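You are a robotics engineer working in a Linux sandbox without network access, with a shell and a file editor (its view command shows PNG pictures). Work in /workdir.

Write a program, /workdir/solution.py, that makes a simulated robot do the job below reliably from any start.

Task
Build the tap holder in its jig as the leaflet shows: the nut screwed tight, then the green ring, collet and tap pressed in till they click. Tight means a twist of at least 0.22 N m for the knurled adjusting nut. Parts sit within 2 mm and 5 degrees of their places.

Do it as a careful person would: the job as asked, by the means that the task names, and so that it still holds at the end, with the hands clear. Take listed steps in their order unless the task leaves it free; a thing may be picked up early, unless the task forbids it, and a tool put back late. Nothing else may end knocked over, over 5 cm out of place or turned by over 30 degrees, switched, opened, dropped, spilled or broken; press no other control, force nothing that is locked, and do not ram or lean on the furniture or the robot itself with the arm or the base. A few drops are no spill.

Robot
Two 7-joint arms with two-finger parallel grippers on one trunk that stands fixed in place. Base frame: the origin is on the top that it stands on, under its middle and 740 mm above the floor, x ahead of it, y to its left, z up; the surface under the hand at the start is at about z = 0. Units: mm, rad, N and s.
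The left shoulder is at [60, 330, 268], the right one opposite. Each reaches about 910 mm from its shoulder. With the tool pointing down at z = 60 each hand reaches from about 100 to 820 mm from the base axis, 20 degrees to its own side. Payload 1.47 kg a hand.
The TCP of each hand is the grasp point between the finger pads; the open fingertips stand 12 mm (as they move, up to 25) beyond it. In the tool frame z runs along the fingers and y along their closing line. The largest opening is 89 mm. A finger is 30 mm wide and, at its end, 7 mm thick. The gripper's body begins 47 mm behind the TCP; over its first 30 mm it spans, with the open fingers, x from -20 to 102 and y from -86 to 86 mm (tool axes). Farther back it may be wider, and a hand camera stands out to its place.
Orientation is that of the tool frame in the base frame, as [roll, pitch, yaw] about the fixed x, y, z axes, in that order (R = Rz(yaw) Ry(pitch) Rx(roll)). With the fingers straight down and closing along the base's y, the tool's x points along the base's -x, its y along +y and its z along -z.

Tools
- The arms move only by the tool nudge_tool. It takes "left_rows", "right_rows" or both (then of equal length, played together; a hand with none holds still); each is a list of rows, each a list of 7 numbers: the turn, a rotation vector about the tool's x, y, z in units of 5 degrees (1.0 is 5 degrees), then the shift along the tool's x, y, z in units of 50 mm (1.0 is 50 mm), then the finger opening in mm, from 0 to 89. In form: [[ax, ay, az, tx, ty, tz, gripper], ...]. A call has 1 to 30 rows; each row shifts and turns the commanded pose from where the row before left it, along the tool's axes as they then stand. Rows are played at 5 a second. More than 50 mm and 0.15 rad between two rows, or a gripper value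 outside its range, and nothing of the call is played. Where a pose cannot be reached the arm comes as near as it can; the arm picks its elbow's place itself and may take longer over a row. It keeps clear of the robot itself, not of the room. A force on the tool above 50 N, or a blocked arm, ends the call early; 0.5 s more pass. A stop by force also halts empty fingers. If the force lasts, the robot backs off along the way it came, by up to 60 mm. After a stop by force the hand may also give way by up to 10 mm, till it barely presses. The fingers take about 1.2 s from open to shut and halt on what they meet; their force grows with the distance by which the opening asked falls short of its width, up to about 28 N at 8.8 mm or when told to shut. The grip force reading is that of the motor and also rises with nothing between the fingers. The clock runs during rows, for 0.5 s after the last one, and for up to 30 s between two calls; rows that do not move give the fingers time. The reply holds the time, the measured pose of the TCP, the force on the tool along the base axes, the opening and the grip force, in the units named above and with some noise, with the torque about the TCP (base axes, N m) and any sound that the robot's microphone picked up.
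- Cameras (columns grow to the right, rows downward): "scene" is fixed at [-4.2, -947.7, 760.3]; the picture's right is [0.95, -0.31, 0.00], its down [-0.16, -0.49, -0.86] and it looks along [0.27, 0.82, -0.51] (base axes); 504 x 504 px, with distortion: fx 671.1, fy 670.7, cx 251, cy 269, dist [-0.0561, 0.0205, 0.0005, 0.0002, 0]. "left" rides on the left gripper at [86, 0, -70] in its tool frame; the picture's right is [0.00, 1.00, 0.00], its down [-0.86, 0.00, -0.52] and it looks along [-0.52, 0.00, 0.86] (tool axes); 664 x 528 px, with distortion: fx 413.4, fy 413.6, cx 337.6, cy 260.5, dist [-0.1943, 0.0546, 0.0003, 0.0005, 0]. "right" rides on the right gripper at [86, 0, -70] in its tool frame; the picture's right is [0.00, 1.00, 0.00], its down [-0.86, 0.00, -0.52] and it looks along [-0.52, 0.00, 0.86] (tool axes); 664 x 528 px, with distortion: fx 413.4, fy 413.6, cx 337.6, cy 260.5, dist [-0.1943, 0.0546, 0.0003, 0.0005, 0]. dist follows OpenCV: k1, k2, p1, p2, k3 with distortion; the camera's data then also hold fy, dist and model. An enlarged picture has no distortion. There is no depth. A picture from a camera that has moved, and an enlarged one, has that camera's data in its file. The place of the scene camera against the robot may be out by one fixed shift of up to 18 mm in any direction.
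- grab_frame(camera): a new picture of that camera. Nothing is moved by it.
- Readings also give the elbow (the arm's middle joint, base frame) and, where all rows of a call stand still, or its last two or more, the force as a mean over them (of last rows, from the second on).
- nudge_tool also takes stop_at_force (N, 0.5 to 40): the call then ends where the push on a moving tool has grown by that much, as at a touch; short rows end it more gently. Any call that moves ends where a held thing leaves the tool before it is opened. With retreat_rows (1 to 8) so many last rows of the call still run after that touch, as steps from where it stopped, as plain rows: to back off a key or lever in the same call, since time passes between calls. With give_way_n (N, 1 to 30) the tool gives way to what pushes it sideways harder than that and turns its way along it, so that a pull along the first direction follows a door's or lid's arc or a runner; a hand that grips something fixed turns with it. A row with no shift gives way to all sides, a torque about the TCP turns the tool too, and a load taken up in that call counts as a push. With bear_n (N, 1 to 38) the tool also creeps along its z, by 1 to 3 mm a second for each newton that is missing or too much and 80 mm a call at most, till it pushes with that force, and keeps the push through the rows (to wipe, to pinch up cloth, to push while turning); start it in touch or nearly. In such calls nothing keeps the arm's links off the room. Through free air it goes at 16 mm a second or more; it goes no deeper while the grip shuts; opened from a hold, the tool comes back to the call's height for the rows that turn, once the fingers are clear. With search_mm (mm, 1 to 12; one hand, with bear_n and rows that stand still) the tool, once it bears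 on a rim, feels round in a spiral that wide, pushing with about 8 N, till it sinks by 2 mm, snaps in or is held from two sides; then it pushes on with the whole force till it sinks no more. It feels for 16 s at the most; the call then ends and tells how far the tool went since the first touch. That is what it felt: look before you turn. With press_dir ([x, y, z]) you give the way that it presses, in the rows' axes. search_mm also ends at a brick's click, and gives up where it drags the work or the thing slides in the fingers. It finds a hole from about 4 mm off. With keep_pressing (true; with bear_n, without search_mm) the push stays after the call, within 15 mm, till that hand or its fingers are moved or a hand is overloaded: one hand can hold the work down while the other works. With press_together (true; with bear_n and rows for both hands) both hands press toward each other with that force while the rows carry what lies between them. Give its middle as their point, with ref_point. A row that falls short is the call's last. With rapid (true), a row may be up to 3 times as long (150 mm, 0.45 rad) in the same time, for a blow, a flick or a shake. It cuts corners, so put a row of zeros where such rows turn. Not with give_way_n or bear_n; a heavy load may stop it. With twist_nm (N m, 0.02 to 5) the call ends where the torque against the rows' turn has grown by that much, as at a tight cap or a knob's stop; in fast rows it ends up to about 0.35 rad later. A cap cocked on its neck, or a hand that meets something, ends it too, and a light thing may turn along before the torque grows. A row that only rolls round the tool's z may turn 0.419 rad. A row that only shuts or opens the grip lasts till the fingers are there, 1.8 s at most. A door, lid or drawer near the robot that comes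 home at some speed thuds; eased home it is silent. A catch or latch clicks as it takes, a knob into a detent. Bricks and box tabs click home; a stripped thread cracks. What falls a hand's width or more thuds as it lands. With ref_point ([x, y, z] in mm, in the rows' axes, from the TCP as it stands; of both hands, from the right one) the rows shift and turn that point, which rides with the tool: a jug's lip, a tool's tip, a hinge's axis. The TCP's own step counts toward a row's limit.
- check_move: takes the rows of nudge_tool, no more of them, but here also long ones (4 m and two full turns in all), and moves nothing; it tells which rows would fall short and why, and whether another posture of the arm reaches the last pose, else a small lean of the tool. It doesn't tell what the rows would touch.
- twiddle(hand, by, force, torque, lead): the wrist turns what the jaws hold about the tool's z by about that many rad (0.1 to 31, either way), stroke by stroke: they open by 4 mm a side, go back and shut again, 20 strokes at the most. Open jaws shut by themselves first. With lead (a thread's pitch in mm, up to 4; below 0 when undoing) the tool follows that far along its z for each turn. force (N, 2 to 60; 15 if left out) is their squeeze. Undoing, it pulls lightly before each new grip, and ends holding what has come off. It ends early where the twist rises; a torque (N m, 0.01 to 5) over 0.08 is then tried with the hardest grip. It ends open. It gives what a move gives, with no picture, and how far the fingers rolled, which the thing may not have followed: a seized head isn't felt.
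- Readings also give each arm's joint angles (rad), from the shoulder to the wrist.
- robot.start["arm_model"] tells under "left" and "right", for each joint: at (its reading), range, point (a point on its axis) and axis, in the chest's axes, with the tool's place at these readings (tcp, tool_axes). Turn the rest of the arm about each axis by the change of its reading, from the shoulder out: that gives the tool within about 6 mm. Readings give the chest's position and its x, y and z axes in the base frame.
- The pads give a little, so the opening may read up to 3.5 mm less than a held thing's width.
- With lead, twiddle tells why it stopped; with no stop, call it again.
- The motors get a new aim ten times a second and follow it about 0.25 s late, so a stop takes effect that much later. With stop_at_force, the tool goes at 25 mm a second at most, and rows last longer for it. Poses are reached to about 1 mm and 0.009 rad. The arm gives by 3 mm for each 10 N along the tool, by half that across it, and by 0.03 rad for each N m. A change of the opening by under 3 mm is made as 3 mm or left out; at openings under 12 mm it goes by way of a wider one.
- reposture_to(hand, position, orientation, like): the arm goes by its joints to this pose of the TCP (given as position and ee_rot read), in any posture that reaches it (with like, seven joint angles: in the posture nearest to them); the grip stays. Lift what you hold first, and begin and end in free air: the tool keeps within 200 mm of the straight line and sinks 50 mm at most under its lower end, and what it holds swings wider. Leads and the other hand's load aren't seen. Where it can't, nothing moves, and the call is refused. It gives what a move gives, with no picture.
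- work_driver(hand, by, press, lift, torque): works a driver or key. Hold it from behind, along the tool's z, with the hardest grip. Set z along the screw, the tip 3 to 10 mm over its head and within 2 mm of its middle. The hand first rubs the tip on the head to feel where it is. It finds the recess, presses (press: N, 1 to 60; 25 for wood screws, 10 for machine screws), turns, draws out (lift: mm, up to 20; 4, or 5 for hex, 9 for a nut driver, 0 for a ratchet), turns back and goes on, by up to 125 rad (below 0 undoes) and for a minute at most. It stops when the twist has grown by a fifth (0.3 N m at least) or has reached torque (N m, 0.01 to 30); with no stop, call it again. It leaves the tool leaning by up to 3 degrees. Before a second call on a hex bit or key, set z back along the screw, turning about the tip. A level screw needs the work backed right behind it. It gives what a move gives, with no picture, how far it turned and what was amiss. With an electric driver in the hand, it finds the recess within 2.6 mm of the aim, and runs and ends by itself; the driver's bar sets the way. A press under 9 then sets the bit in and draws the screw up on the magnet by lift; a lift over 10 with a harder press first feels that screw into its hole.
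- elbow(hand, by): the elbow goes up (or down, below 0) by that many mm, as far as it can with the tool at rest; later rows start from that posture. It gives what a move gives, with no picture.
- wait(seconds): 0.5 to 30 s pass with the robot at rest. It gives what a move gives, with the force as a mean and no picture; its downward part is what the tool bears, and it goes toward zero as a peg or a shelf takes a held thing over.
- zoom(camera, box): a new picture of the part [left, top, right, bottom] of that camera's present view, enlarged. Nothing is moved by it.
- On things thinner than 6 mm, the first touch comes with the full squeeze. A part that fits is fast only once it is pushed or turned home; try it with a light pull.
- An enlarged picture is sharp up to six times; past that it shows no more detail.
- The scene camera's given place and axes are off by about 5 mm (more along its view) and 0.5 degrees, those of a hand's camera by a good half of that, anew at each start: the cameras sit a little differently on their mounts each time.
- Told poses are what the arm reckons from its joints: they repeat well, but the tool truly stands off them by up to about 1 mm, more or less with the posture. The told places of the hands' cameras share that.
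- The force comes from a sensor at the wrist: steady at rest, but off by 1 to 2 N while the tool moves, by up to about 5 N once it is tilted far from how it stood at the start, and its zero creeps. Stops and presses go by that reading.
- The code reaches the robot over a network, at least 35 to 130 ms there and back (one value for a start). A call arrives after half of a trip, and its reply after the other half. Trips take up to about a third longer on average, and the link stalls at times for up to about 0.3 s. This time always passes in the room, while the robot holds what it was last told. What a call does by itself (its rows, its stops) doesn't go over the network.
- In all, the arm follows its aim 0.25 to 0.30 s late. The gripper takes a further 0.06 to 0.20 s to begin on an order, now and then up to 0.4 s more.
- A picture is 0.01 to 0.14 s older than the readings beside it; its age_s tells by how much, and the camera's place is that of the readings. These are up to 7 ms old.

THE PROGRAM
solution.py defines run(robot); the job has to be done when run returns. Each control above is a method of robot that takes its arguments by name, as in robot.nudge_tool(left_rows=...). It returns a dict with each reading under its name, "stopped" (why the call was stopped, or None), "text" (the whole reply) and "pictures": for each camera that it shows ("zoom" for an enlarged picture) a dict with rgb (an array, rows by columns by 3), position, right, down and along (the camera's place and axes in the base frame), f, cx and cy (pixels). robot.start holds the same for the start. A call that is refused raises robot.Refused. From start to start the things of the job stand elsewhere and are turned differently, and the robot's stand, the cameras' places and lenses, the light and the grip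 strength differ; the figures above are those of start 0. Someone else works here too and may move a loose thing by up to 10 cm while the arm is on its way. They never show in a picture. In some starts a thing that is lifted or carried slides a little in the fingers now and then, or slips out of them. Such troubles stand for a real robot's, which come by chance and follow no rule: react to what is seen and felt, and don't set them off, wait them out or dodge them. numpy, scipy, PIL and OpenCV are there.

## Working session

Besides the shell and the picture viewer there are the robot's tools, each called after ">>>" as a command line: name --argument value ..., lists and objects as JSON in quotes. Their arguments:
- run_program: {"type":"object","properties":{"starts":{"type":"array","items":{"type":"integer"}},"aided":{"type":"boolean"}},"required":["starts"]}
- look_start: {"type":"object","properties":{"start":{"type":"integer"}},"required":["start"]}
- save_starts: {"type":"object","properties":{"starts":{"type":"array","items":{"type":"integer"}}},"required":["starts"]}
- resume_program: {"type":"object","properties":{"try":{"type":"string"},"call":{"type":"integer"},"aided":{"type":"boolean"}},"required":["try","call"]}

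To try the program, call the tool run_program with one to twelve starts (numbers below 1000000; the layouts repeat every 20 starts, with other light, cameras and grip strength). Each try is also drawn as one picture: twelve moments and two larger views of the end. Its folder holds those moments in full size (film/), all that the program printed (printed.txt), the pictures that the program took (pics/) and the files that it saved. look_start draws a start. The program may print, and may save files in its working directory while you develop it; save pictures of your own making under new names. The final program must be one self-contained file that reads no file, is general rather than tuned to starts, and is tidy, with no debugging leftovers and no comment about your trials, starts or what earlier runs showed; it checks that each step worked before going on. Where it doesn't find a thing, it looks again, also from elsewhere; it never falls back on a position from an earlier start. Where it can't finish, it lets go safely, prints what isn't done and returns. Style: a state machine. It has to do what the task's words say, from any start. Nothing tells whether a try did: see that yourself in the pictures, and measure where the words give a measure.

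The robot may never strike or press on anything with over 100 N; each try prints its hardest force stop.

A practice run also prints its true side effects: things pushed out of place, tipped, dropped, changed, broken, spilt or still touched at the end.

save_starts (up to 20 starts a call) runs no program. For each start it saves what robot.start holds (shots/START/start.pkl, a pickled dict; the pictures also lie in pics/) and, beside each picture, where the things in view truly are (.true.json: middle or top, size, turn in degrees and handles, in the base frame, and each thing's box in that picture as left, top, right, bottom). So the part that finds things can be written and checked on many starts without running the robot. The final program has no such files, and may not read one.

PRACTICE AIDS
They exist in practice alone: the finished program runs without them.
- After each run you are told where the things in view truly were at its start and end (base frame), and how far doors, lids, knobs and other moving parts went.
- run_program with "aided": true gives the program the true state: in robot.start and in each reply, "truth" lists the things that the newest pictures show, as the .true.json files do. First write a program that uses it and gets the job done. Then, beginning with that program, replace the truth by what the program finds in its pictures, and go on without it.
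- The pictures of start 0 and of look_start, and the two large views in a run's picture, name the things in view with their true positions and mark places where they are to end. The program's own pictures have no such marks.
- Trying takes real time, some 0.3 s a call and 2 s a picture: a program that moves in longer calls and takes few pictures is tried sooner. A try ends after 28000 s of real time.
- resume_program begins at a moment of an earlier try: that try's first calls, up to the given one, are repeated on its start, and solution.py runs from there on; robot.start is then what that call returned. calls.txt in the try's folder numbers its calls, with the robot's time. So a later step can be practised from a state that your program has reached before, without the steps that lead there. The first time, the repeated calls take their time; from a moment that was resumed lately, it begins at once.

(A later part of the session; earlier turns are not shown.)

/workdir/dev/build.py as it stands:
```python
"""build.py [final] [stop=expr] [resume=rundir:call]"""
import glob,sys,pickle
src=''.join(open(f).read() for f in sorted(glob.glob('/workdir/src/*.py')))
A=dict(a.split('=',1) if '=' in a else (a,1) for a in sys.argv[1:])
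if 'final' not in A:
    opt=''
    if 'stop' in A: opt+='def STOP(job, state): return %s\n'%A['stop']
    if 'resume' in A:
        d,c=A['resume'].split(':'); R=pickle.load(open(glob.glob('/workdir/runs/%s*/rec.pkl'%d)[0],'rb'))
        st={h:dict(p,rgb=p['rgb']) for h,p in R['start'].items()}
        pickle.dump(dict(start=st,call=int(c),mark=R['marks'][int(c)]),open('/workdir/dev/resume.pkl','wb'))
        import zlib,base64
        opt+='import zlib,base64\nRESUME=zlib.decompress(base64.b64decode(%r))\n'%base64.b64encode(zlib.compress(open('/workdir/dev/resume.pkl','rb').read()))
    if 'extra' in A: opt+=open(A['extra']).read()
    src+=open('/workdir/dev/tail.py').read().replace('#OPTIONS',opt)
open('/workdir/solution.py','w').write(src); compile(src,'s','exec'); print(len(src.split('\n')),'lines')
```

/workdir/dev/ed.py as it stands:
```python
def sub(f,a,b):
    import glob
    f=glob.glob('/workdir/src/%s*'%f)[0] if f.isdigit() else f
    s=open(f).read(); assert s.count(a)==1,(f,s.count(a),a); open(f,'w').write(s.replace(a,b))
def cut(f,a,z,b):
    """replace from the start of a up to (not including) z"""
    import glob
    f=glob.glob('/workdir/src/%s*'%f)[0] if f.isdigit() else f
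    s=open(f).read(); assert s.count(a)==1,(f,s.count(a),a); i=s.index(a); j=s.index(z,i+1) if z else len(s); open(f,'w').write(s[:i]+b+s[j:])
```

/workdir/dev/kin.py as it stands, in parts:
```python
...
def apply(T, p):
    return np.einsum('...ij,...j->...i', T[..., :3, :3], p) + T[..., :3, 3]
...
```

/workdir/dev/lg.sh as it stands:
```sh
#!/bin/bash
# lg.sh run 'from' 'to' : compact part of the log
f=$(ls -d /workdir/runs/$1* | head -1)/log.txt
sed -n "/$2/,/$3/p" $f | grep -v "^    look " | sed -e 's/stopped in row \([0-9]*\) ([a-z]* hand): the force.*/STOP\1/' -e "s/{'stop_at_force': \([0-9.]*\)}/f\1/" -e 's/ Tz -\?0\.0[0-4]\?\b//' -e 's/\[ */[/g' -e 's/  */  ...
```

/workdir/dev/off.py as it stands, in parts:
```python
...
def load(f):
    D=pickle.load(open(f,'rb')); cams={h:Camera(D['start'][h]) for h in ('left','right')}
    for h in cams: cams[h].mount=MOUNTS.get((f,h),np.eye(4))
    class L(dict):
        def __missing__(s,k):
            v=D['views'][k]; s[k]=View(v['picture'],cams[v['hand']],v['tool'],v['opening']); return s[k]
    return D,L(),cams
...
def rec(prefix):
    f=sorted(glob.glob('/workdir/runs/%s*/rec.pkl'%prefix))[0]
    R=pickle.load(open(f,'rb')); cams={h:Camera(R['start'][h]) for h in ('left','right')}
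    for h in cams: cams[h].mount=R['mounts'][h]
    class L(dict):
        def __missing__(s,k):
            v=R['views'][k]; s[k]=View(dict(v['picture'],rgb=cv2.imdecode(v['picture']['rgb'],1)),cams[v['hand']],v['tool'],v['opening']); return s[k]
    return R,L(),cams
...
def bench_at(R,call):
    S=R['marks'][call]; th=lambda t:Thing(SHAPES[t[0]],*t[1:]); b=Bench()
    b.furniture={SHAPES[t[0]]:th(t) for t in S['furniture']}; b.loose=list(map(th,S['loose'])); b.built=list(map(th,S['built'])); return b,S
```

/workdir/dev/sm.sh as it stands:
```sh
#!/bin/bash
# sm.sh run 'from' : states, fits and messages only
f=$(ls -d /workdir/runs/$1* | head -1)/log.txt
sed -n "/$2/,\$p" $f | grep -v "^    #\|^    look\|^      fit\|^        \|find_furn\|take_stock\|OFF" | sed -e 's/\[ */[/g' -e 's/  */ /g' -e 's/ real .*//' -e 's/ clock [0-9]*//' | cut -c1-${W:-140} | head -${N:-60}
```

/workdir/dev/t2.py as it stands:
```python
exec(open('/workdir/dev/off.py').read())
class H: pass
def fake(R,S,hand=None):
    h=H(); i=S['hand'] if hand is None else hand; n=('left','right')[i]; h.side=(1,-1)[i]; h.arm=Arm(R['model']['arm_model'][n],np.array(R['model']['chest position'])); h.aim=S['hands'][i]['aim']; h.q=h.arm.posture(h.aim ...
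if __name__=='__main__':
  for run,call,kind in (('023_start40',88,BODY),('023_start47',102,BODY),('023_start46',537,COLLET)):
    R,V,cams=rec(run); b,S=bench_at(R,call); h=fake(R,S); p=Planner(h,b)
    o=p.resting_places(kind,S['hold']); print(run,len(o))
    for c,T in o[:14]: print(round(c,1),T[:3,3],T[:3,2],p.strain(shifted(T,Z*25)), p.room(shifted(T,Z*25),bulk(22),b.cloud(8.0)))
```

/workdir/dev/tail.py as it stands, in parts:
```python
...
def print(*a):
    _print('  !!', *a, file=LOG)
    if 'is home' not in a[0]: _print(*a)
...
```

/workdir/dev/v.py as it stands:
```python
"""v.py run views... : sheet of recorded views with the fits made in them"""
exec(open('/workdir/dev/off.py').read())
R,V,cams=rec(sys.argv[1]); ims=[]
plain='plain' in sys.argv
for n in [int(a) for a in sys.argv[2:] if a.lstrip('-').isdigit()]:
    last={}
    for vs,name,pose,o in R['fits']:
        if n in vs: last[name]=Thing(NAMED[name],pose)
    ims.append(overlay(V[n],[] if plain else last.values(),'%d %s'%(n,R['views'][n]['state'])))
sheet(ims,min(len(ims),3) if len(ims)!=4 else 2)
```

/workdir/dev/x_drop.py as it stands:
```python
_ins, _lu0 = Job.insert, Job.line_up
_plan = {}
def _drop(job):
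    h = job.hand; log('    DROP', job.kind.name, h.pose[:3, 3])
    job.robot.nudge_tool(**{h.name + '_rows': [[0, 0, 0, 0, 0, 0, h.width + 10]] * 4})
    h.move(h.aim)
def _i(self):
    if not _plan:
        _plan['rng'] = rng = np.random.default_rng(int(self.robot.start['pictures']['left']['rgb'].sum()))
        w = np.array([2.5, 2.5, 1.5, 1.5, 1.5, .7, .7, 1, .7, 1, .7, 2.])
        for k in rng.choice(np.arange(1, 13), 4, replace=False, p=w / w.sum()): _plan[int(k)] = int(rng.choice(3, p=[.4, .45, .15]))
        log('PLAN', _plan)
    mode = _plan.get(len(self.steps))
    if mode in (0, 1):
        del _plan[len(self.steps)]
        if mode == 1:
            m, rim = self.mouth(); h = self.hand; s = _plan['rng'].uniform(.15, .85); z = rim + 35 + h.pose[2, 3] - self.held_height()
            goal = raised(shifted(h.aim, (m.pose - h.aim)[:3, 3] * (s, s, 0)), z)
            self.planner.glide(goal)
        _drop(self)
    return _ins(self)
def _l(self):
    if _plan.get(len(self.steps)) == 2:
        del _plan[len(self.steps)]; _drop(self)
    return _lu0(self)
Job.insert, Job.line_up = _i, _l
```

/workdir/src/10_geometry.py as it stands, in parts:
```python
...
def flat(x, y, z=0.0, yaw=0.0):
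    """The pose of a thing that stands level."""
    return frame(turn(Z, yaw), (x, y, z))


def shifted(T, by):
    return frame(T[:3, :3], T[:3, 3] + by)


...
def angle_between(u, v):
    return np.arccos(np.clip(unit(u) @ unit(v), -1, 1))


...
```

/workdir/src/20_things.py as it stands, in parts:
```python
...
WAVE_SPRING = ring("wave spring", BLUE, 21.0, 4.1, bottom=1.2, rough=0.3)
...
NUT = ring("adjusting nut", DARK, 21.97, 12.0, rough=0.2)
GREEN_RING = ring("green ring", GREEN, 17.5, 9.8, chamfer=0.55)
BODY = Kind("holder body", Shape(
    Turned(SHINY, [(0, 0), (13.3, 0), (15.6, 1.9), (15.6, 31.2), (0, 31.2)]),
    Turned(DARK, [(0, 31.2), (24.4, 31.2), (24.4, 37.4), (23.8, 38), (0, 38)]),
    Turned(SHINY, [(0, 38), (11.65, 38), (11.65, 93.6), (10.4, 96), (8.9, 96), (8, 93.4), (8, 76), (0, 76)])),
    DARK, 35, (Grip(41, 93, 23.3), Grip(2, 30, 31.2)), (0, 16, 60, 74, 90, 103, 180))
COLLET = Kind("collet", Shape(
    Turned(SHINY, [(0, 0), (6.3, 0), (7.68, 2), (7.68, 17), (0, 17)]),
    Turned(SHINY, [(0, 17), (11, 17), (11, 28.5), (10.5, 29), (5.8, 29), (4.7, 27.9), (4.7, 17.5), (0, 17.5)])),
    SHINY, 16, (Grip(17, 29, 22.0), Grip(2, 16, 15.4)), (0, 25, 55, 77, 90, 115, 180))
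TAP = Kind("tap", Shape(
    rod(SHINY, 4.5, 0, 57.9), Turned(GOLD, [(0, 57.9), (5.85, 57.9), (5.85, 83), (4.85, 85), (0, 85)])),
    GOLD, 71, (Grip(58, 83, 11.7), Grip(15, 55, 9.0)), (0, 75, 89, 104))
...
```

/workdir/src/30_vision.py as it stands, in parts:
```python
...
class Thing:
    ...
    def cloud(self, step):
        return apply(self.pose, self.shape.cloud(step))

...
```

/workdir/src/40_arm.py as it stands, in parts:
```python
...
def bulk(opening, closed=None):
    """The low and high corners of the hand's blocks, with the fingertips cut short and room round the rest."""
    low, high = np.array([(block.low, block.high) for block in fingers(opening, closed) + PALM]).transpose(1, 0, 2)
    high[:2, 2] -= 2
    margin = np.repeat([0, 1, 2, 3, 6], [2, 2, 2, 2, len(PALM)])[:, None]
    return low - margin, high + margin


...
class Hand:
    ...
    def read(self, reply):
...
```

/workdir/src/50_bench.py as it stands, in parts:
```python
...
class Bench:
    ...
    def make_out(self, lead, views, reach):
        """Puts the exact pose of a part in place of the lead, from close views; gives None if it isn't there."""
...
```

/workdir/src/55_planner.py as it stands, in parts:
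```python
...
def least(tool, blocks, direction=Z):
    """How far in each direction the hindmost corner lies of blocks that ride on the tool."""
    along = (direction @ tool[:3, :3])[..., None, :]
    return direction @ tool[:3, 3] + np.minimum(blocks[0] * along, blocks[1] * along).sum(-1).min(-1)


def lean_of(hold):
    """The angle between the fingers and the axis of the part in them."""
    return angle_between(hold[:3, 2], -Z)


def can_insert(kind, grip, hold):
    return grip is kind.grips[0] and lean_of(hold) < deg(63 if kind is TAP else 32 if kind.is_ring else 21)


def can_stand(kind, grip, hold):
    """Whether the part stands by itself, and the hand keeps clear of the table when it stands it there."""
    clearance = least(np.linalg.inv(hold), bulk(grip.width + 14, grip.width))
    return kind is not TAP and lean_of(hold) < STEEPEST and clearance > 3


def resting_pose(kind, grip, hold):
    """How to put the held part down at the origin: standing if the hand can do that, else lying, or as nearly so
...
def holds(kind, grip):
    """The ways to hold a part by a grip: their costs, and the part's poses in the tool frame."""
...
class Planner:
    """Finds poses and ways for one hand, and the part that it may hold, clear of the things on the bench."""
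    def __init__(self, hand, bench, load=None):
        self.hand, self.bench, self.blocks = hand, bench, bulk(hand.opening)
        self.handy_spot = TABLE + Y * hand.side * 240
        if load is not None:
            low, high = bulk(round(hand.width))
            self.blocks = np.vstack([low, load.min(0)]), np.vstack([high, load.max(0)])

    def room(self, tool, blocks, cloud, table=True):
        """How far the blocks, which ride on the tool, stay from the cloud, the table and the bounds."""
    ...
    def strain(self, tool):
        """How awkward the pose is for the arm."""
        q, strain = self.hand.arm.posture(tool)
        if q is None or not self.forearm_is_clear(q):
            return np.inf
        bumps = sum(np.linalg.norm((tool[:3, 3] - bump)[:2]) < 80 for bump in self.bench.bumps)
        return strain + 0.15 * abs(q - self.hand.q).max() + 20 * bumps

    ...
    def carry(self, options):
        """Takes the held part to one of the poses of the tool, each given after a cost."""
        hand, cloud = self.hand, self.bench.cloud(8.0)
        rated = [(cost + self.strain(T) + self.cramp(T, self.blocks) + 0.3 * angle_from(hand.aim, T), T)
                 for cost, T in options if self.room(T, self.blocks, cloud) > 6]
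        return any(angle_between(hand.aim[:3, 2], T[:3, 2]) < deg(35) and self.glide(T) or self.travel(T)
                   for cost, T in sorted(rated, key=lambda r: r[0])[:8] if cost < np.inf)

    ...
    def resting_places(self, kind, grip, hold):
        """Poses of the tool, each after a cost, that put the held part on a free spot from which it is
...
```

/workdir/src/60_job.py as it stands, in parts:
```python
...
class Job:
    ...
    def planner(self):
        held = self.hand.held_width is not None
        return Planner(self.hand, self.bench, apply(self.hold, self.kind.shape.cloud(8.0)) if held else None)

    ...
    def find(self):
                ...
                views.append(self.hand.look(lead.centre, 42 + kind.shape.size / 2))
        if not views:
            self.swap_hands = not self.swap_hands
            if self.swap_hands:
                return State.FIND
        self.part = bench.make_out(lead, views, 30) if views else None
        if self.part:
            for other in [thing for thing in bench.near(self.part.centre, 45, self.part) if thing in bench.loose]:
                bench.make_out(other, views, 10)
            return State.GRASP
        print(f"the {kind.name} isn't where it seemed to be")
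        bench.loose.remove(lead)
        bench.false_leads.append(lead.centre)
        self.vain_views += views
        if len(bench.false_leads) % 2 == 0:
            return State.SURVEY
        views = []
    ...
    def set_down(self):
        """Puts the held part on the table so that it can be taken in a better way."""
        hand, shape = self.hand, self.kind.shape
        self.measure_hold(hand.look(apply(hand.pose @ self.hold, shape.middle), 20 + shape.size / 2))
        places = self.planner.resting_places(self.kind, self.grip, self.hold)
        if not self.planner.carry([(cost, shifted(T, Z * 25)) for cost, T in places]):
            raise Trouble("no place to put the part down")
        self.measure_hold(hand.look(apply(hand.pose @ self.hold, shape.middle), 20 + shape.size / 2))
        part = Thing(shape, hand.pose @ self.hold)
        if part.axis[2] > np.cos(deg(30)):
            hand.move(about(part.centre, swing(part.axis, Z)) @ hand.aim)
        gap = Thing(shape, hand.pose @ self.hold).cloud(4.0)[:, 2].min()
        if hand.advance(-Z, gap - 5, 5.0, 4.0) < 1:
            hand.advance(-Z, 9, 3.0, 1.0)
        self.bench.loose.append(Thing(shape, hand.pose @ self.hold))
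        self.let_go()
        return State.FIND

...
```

```bash
cd /workdir; N=50 W=170 dev/sm.sh 052_start301 'FIND wave spring'; grep -n "look [0-9]* \|^==" runs/052_start301/log.txt | sed -n '/FIND wave spring/,$p' | cut -d: -f2 | awk '{printf "%s ", ($1=="look")?$2:$2}' | cut -c1-500
```

```text
== FIND wave spring call 315 tries 1
 REFUSED reposture_to it found no way there; nothing moved
 make_out wave spring [343.4 158.6 22.1] ax[0.01 -0. 1. ] (0.91 0.94) t1.5
== GRASP wave spring call 331 tries 1
 grasp [343.4 158.6 41.9] r[0. 0. 90.] lean 0 hold [0. 0. 21.8] open 58 w 42 cost 1.2 t5.1
 DROP wave spring [346. 76.1 165.8]
 !! insert: the part left the fingers
== RECOVER wave spring call 348 tries 2
== FIND wave spring call 351 tries 3
 make_out None t1.1
 !! the wave spring isn't where it seemed to be
 spot wave spring wave spring [328.5 31.1 8.5] ax[0.04 -0.33 0.94] (0.64 0.66) t4.1
== FIND wave spring call 367 tries 4
 make_out wave spring [328.5 31.7 10.1] ax[0.05 -0.33 0.94] (0.67 0.72) t1.5
 make_out None t1.2
== GRASP wave spring call 376 tries 4
 grasp [328.6 30.7 34.8] r[0. 1.8 -81. ] lean 18 hold [0.8 0. 26.6] open 58 w 42 cost 8.4 t11.3
 !! the fingers missed the wave spring
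== FIND wave spring call 388 tries 5
 make_out wave spring [328.4 31.4 9.1] ax[0.08 -0.34 0.94] (0.62 0.70) t1.1
 make_out None t0.8
== GRASP wave spring call 399 tries 5
 grasp [327.5 35.1 34. ] r[-0. 2.5 -77.3] lean 18 hold [-4.2 0. 26.6] open 58 w 42 cost 17.8 t11.4
 !! the fingers missed the wave spring
== FIND wave spring call 411 tries 6
 make_out wave spring [328.2 31.3 9.6] ax[0.07 -0.33 0.94] (0.63 0.71) t1.2
 make_out None t1.0
== GRASP wave spring call 422 tries 6
 grasp [327.3 35.2 34.5] r[0. 2. -77.6] lean 18 hold [-4.2 0. 26.6] open 58 w 42 cost 19.6 t15.1
 !! the fingers missed the wave spring
== FIND wave spring call 434 tries 7
 make_out wave spring [328.3 31.4 9.3] ax[0.08 -0.34 0.94] (0.63 0.70) t1.6
 make_out None t1.1
== GRASP wave spring call 445 tries 7
 grasp [331. 27. 35.5] r[-7. -13.8 -94.2] lean 33 hold [11.4 0. 26.3] open 58 w 42 cost 22.0 t14.3
== SET_DOWN wave spring call 458 tries 7
 hold [11.68 -0.04 24.57] [-0.55 0. -0.83] was [11.66 0. 24.56] [-0.55 0. -0.84] [0.61 0.55 0.6 0.31 0.61 0.56 0.55 0.54 0.53]
 carry False t0.1
 !! set_down: no place to put the part down
== RECOVER wave spring call 459 tries 8
== SET_DOWN wave spring call 461 tries 8
 hold [11.72 0.07 25.26] [-0.56 0. -0.83] was [11.68 -0.04 24.57] [-0.55 0. -0.83] [0.62 0.55 0.61 0.42 0.62 0.57 0.55 0.5 0.52]
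 carry False t0.0
 !! set_down: no place to put the part down
== RECOVER wave spring call 462 tries 9
== SET_DOWN wave spring call 464 tries 9
 hold [11.74 -0.14 25.05] [-0.56 0. -0.83] was [11.72 0.07 25.26] [-0.56 0. -0.83] [0.62 0.62 0.62 0.46 0.44 0.62 0.61 0.51 0.51 0.51]
 carry False t0.1
 !! set_down: no place to put the part down
== RECOVER wave spring call 465 tries 10
FIND 39 40 GRASP 41 RECOVER FIND 42 43 44 45 FIND 46 47 GRASP 48 FIND 49 50 GRASP 51 FIND 52 53 GRASP 54 FIND 55 56 GRASP 57 SET_DOWN 58 RECOVER SET_DOWN 59 RECOVER SET_DOWN 60 RECOVER SET_DOWN 61 RECOVER SET_DOWN 62 RECOVER SET_DOWN 63 RECOVER SET_DOWN 64 RECOVER SET_DOWN 65 RECOVER SET_DOWN 66 RECOVER SET_DOWN 67 RECOVER SET_DOWN 68 RECOVER SET_DOWN 69 RECOVER SET_DOWN 70 RECOVER SET_DOWN 71 RECOVER SET_DOWN 72 RECOVER SET_DOWN 73 RECOVER SET_DOWN 74 RECOVER SET_DOWN 75 RECOVER SET_DOWN 76 REC
```

```bash
cd /workdir; python3 dev/v.py 052_start301 46 47 48 57 58 59; N=14 dev/lg.sh 052_start301 'GRASP wave spring call 376' 'FIND' | tail -9;  ulimit -v 3000000; cat > dev/t_dbg.py <<'E'
exec(open('/workdir/dev/t2.py').read().split("if __name__")[0])
R,V,cams=rec('052_start301'); b,S=bench_at(R,461); h=fake(R,S); h.width=42; h.opening=0.; K=WAVE_SPRING
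p=Planner(h,b,apply(S['hold'],K.shape.cloud(8.))); print(S['hold'],can_stand(K,K.grips[0],S['hold']),resting_pose(K,K.grips[0],S['hold']))
o=list(p.resting_places(K,K.grips[0],S['hold'])); print(len(o))
for c,T in o[:12]: print(round(c,1),T[:3,3],T[:3,2],(T@S['hold'])[:3,2],p.strain(shifted(T,Z*25)), p.room(shifted(T,Z*25),p.blocks,b.cloud(8.0)),least(T,bulk(42.)))
E
timeout 300 python3 dev/t_dbg.py
```

```text
 #381 l n3 [328.8 29.4 82.6] r[0.1 1.7 -80.9] w57.6 F [0.3 -0.4 0. ] 
 fit wave spring [328. 31.7 10. ] ax[0.07 -0.33 0.94] (0.63 0.72) moved [-0.46 0.06 -0.13]
 #384 l n3 [328.2 30.4 49.8] r[0.1 1.7 -80.9] w57.6 F [0.4 -0.1 -0.2] 
 #385 l n3 [328.3 30.8 39.1] r[0.2 1.7 -80.9] w57.6 F [-0.2 -0.3 1.3] f6.0 
 #386 l n6 [328.8 30.6 38.6] r[0.2 1.7 -80.9] w57.6 F [0.2 -0.5 0.1] f4.0 STOP4
 !! the fingers missed the wave spring
 #387 l n1 [328.8 30.6 38.7] r[0.2 1.7 -80.9] w57.6 F [0.2 -0.3 0.2] 
 #388 l n4 [328.3 29.2 86.6] r[0.2 1.6 -80.9] w57.6 F [0.2 -0.2 -0.6] 
== FIND wave spring call 388 clock 662 tries 5 real 917 cpu 160
[[-0.83  0.   -0.55 11.68]
 [ 0.    1.    0.   -0.04]
 [ 0.55  0.   -0.83 24.57]
 [ 0.    0.    0.    1.  ]] False [[ 1.   0.   0.  -0. ]
 [-0.   1.   0.  -0. ]
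 [ 0.   0.   1.  -1.2]
 [ 0.   0.   0.   1. ]]
48
-2.5 [476.16 310.02  25.73] [ 0.55 -0.   -0.83] [0. 0. 1.] 3.2922465652517525 5.7968829794050265 -1.2984766328583675
12.5 [476.66 308.1   25.73] [ 0.48  0.28 -0.83] [-0.  0.  1.] 1.8384422444838213 5.7968829794050265 -1.2984766328583675
-2.5 [478.06 306.68  25.73] [ 0.28  0.48 -0.83] [-0. -0.  1.] 0.8885591119454774 5.7968829794050265 -1.2984766328583675
-2.5 [479.98 306.16  25.73] [ 0.    0.55 -0.83] [-0.  0.  1.] 0.5944475648558165 5.7968829794050265 -1.2984766328583675
12.5 [481.9  306.66  25.73] [-0.28  0.48 -0.83] [-0.  0.  1.] 0.4455992354677988 -15.652662600800667 -1.2984766328583675
12.5 [483.32 308.06  25.73] [-0.48  0.28 -0.83] [0. 0. 1.] 0.3485874039161433 2.96205944416257 -1.2984766328583675
-2.5 [483.84 309.98  25.73] [-0.55  0.   -0.83] [-0. -0.  1.] 0.28706520697120425 5.7968829794050265 -1.2984766328583675
-2.5 [483.34 311.9   25.73] [-0.48 -0.28 -0.83] [ 0. -0.  1.] 0.27091948185663955 5.796882979405019 -1.2984766328583675
-2.5 [481.94 313.32  25.73] [-0.28 -0.48 -0.83] [-0.  0.  1.] 0.29714537905186733 5.796882979405041 -1.2984766328583675
-2.5 [480.02 313.84  25.73] [-0.   -0.55 -0.83] [ 0. -0.  1.] 0.39321801925692423 5.7968829794050265 -1.2984766328583675
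-2.5 [478.1  313.34  25.73] [ 0.28 -0.48 -0.83] [0. 0. 1.] 0.6236119125376189 5.7968829794050265 -1.2984766328583675
-2.5 [476.68 311.94  25.73] [ 0.48 -0.28 -0.83] [-0. -0.  1.] 1.5410950736244153 5.7968829794050265 -1.2984766328583675
```

View /workdir/view/a.png

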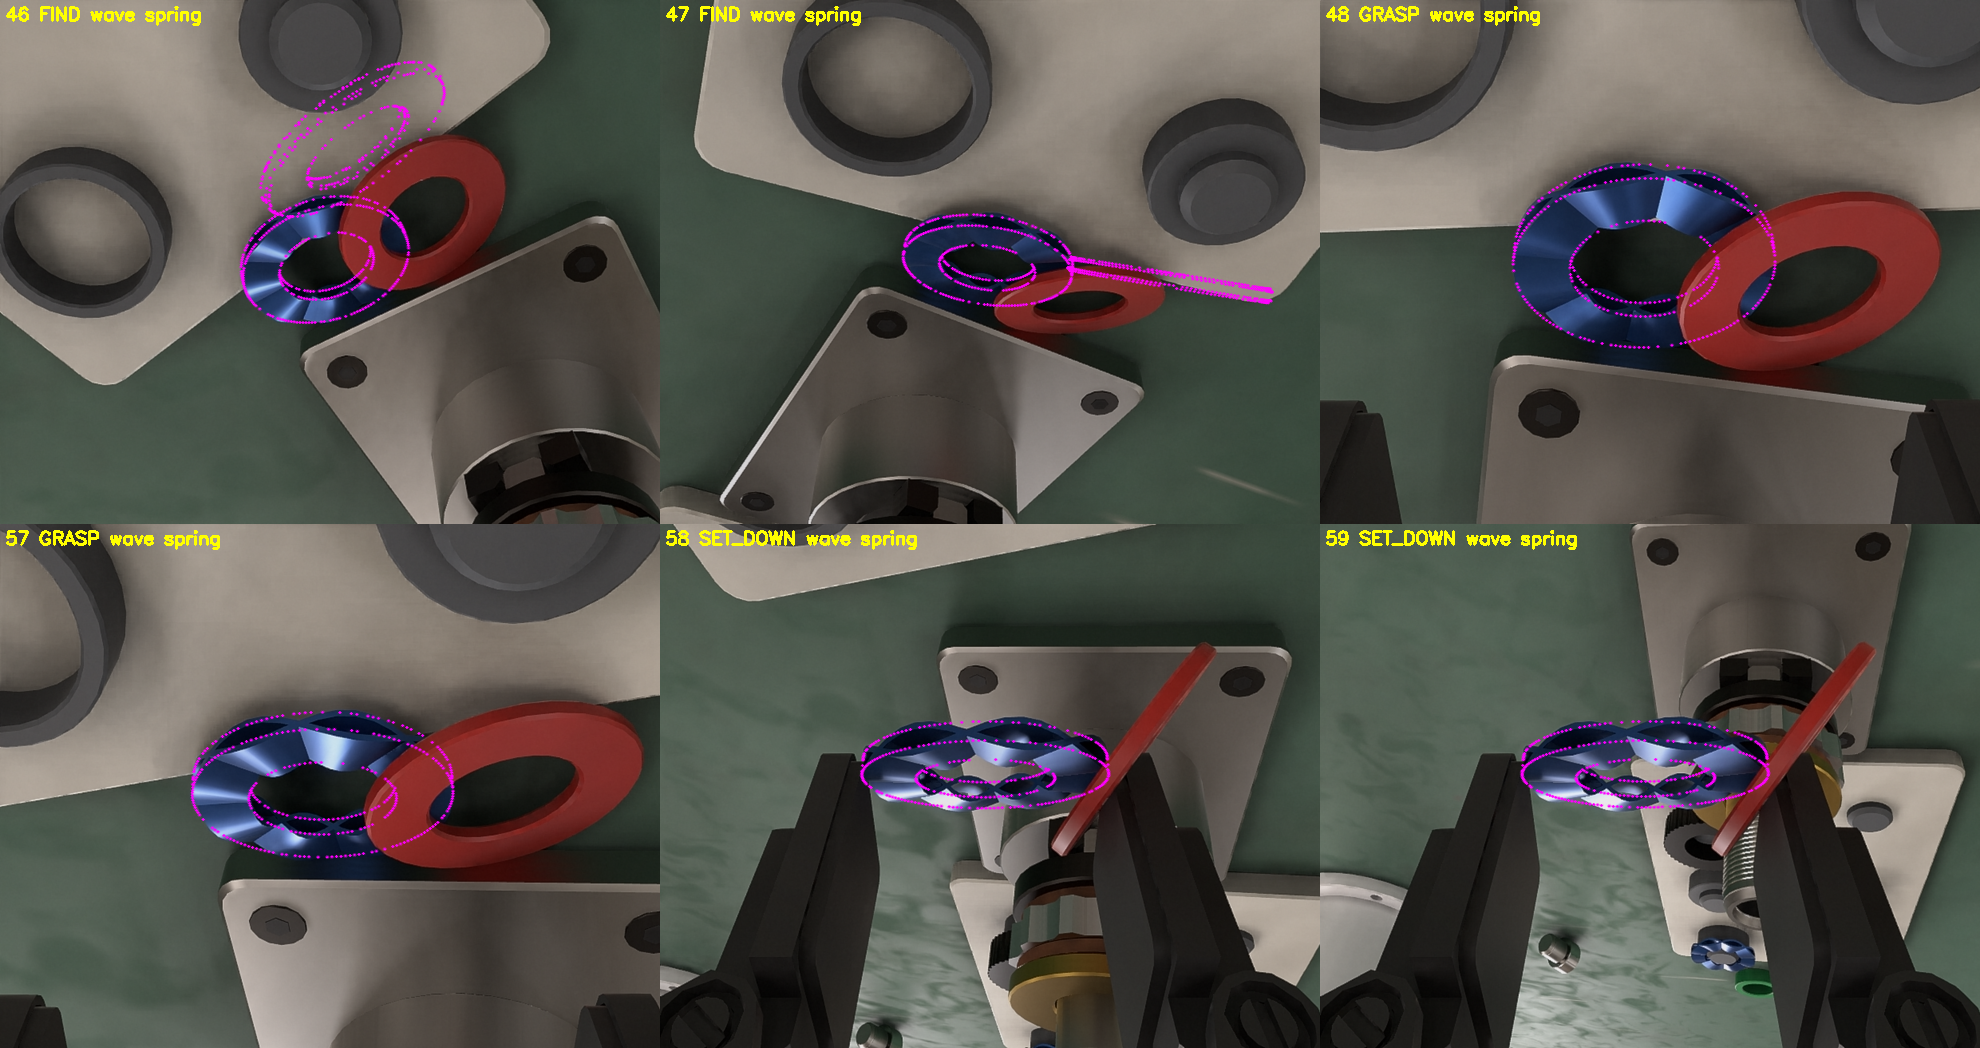

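```bash
cd /workdir; cat > /tmp/e.py <<'E'
exec(open('/workdir/dev/ed.py').read())
sub('55','''            low, high = bulk(round(hand.width))
            self.blocks = np.vstack([low, load.min(0)]), np.vstack([high, load.max(0)])
''','''            (low, high), cells = bulk(round(hand.width)), (load // 16) @ (1, 0, 100)
            pieces = [load[cells == cell] for cell in np.unique(cells)]
            self.blocks = np.vstack([low, *(p.min(0) for p in pieces)]), np.vstack([high, *(p.max(0) for p in pieces)])
''')
sub('60','bench.make_out(other, views, 10)','bench.make_out(other, views, 60 if self.failed_grasps else 10)')
E
python3 /tmp/e.py; cat > dev/t_rest.py <<'E'
exec(open('/workdir/dev/t2.py').read().split("if __name__")[0])
R,V,cams=rec('052_start301'); b,S=bench_at(R,461); h=fake(R,S); h.opening=0.; cloud=b.cloud(8.)
for K in BODY,COLLET,TAP,WAVE_SPRING,NUT,GREEN_RING:
  for g in K.grips:
    h.width=g.width; c,P=holds(K,g); bad={}; rng=np.random.default_rng(0)
    for i in rng.permutation(len(P))[:70]:
        if can_insert(K,g,P[i]) and rng.random()<.5: continue
        p=Planner(h,b,apply(P[i],K.shape.cloud(8.))); T=flat(400,420)@resting_pose(K,g,P[i])@np.linalg.inv(P[i])
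        l=int(round(np.degrees(lean_of(P[i]))*np.sign(P[i][0,2]))); r=least(shifted(T,Z*25),p.blocks)
        bad.setdefault(l,[]).append((round(r),round(np.degrees(angle_between((T@P[i])[:3,2],Z))),round(least(T,bulk(g.width)))))
    print(K.name,g.width,' '.join('%d:%d/%d/%d'%(l,*min(bad[l])) for l in sorted(bad)))
E
ulimit -v 3000000; timeout 500 python3 dev/t_rest.py
```

```text
holder body 23.3 -145:18/114/-7 -130:22/86/3 -115:23/76/9 -103:24/76/10 -90:25/76/13 -55:18/0/14 -45:18/0/27 -39:19/0/48 -33:19/0/41 -25:19/0/73 -12:22/0/64 0:25/0/79 18:21/0/48 25:19/0/52 33:18/0/51 45:15/0/40 55:19/0/38 65:24/76/23 77:25/76/16 90:24/76/13 103:24/76/11 115:20/76/8 130:23/76/6 145:24/76/13
holder body 31.2 -145:19/107/6 -130:22/91/7 -115:19/80/3 -103:22/76/1 -90:21/76/1 -55:22/76/-2 -45:25/76/7 -39:18/0/5 -33:19/0/6 -25:21/0/10 -18:17/76/-8 0:20/55/-5 12:22/0/15 25:19/0/10 33:18/0/7 39:19/0/5 45:23/76/14 55:23/76/3 65:24/76/6 77:25/76/14 115:21/76/-4 145:23/76/1
collet 22.0 -145:13/115/-12 -130:21/94/-2 -115:20/90/-3 -103:14/90/-11 -90:24/90/-1 -77:21/90/-4 -65:20/90/-5 -55:22/90/0 -45:12/90/-13 -39:19/0/4 -33:22/0/6 -25:20/84/-1 0:25/0/25 12:23/0/16 18:23/0/17 33:18/69/0 39:19/0/5 45:15/74/-10 55:19/87/-6 65:15/90/-10 77:18/90/-7 90:18/90/-7 115:16/90/-9 130:15/90/-10 145:11/90/-14
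collet 15.4 -145:21/110/-4 -130:15/101/-10 -115:19/90/-1 -103:21/90/-4 -90:18/90/-7 -77:20/90/-5 -65:19/90/-6 -55:22/90/0 -45:12/90/-13 -39:10/90/-15 -33:10/85/-15 -25:4/72/-21 -18:11/70/-14 -12:22/0/11 0:21/57/-4 12:17/40/-8 18:11/44/-14 25:25/60/1 33:15/64/-10 39:15/71/-10 45:18/78/-7 55:16/87/-9 65:14/90/-11 77:23/90/6 103:23/90/1 115:16/90/-9 130:17/90/-8 145:19/90/-6
tap 11.7 -145:13/115/-12 -130:20/97/-1 -115:16/90/-9 -103:13/90/-12 -90:16/90/-9 -77:24/90/3 -65:12/90/-13 -39:14/90/-11 -33:19/90/-2 -18:24/77/10 -12:23/69/8 25:24/60/10 39:23/76/3 45:15/78/-10 65:4/90/-21 77:14/90/-11 90:13/90/-12 103:13/90/-12 130:14/90/-11 145:17/90/-8
tap 9.0 -145:20/110/-5 -115:9/90/-16 -90:22/90/-3 -77:13/90/-12 -55:18/90/-3 -45:8/90/-17 -39:4/90/-21 -33:5/85/-20 -18:19/77/-6 -12:23/69/-2 0:23/57/-2 12:24/47/12 18:24/57/5 25:22/55/-3 33:21/64/-4 39:21/71/1 45:18/78/-7 55:9/84/-16 65:10/90/-15 77:14/90/-11 90:13/90/-12 103:16/90/-9 145:15/90/-10
wave spring 42.0 -145:18/111/-7 -130:24/91/0 -115:24/76/7 -103:24/64/6 -90:25/51/1 -77:14/49/-11 -65:18/37/-7 -55:21/25/-4 -39:10/11/-15 -33:3/9/-22 -25:10/0/-15 -18:2/0/-23 -12:20/0/-5 0:14/0/-11 18:2/0/-23 33:5/0/-20 39:11/0/-14 55:9/5/-16 77:10/26/-15 90:25/28/0 103:21/47/-4 115:25/53/10 130:22/68/-3 145:20/89/-5
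adjusting nut 43.94 -145:23/106/1 -130:19/91/5 -115:23/70/1 -103:24/64/0 -90:25/51/1 -77:23/38/10 -65:22/31/-3 -55:20/20/-5 -45:19/8/1 -39:16/7/-9 -33:7/6/-18 -18:15/0/-10 -12:15/0/-10 12:22/0/-3 18:20/0/0 25:14/0/-11 39:12/0/-13 45:9/0/-16 55:10/0/-15 65:20/9/-5 77:14/21/-11 90:12/34/-13 103:17/47/-8 115:18/59/-7 130:21/68/-2 145:23/83/-1
green ring 35.0 -145:20/111/-5 -130:21/96/-1 -115:23/76/1 -103:22/69/-3 -90:17/62/-8 -77:17/43/-8 -65:20/31/-5 -55:8/25/-17 -45:18/8/0 -33:9/3/-16 -25:19/0/-3 -18:13/0/-12 -12:14/0/-11 0:25/0/3 12:9/0/-16 25:12/0/-13 33:10/0/-15 39:15/0/-10 45:9/0/-16 55:8/5/-17 65:21/9/-4 77:22/21/-3 103:24/41/6 115:22/53/-3 130:21/74/-4 145:22/83/4
```

```bash
cd /workdir; cat > /tmp/e.py <<'E'
exec(open('/workdir/dev/ed.py').read())
sub('60','''        places = self.planner.resting_places(self.kind, self.grip, self.hold)
        if not self.planner.carry([(cost, shifted(T, Z * 25)) for cost, T in places]):
''','''        planner = self.planner
        places = planner.resting_places(self.kind, self.grip, self.hold)
        if not planner.carry([(cost, shifted(T, Z * (22 - least(T, planner.blocks)))) for cost, T in places]):
''')
E
python3 /tmp/e.py; awk 'length>120{print FILENAME": "FNR}' src/*.py; python3 dev/build.py resume=052_start301:388 stop="len(job.steps)<5"
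```

```text
2028 lines
```

>>> resume_program --try "052_start301" --call 388

```text
start 301: the program ran to its end; ended at 859 s after 123 calls; force stops 0; side effects: none; picture: runs/053_start301/film.png
truly, at the start (base frame, mm): holder body middle [217.0, -25.0, 48.0], turned -139.0 degrees; friction disc middle [329.0, 234.0, 22.0], turned -79.0 degrees; drive ring middle [269.0, 145.0, 25.0], turned -79.0 degrees; friction disc middle [254.0, 219.0, 22.0], turned -79.0 degrees; pressure plate middle [327.0, -231.0, 23.0], turned -89.0 degrees; wave spring middle [343.0, 159.0, 23.0], turned -79.0 degrees; wave spring middle [328.0, -307.0, 23.0], turned -89.0 degrees; slip washer middle [358.0, 85.0, 22.0], turned -79.0 degrees; knurled adjusting nut middle [326.0, -156.0, 26.0], turned -89.0 degrees; size ring middle [352.0, -403.0, 5.0], turned -80.0 degrees; machine tap middle [404.0, -306.0, 53.0], turned -89.0 degrees; leaflet middle [616.0, -5.0, 133.0], turned -90.0 degrees; ring board middle [306.0, 152.0, 13.0], turned -79.0 degrees; fittings board middle [365.0, -231.0, 16.0], turned -89.0 degrees; tap box middle [670.0, -470.0, 11.0], turned -86.0 degrees
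truly, at the end (base frame, mm): holder body middle [350.0, -51.0, 63.0], turned -91.0 degrees; friction disc middle [350.0, -51.0, 55.0], turned -108.0 degrees; drive ring middle [350.0, -51.0, 62.0], turned -107.0 degrees; friction disc middle [350.0, -51.0, 68.0], turned -108.0 degrees; pressure plate middle [350.0, -51.0, 73.0], turned -61.0 degrees; wave spring middle [350.0, -51.0, 78.0], turned -29.0 degrees; wave spring middle [350.0, -51.0, 83.0], turned -63.0 degrees; slip washer middle [350.0, -51.0, 87.0], turned -11.0 degrees; knurled adjusting nut middle [326.0, -156.0, 26.0], turned -89.0 degrees; size ring middle [352.0, -403.0, 5.0], turned -80.0 degrees; tap collet middle [204.0, -352.0, 11.0], turned 116.0 degrees; machine tap middle [404.0, -306.0, 53.0], turned -89.0 degrees; fittings board middle [365.0, -231.0, 16.0], turned -89.0 degrees; ring board middle [306.0, 152.0, 13.0], turned -79.0 degrees; leaflet middle [616.0, -5.0, 133.0], turned -90.0 degrees
```

```bash
cd /workdir; N=16 W=150 dev/sm.sh 053 'FIND'; python3 dev/build.py extra=dev/x_drop.py
```

```text
== FIND wave spring call 388 tries 2
 make_out wave spring [327. 33.9 10.2] ax[0.08 -0.37 0.92] (0.86 0.96) t2.0
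 make_out slip washer [344.3 78. 21.3] ax[-0.41 -0.19 0.89] (0.89 0.92) t1.8
== GRASP wave spring call 400 tries 2
 grasp [328.9 25. 35.3] r[0. -2.6 -77.6] lean 25 hold [11.1 0. 26.5] open 58 w 42 cost 8.8 t13.3
== INSERT wave spring call 413 tries 2
 carry True t0.1
 hold [11.42 -0.05 25.44] [-0.42 0. -0.91] was [11.51 0. 25.16] [-0.42 0. -0.91] [0.66 0.66 0.49 0.39 0.36 0.66 0.65 0.58 0.42 0.46]
 mouth size26 [349.8 -50.5 62.2] ax[-0. 0. 1.] (0.84 0.98) [0.84 0.84 0.79 0.44 0.37]
== CHECK wave spring call 422 tries 2
 !! the wave spring is home (-0.9 mm)
== FIND wave spring call 428 tries 1
 make_out wave spring [327.9 -307.3 21.7] ax[0. 0.01 1. ] (0.90 0.93) t1.6
== GRASP wave spring call 441 tries 1
 grasp [327.9 -307.3 41.4] r[0. 0. -160.] lean 0 hold [0. 0. 21.8] open 58 w 42 cost 1.5 t5.3
== INSERT wave spring call 454 tries 1
2051 lines
```

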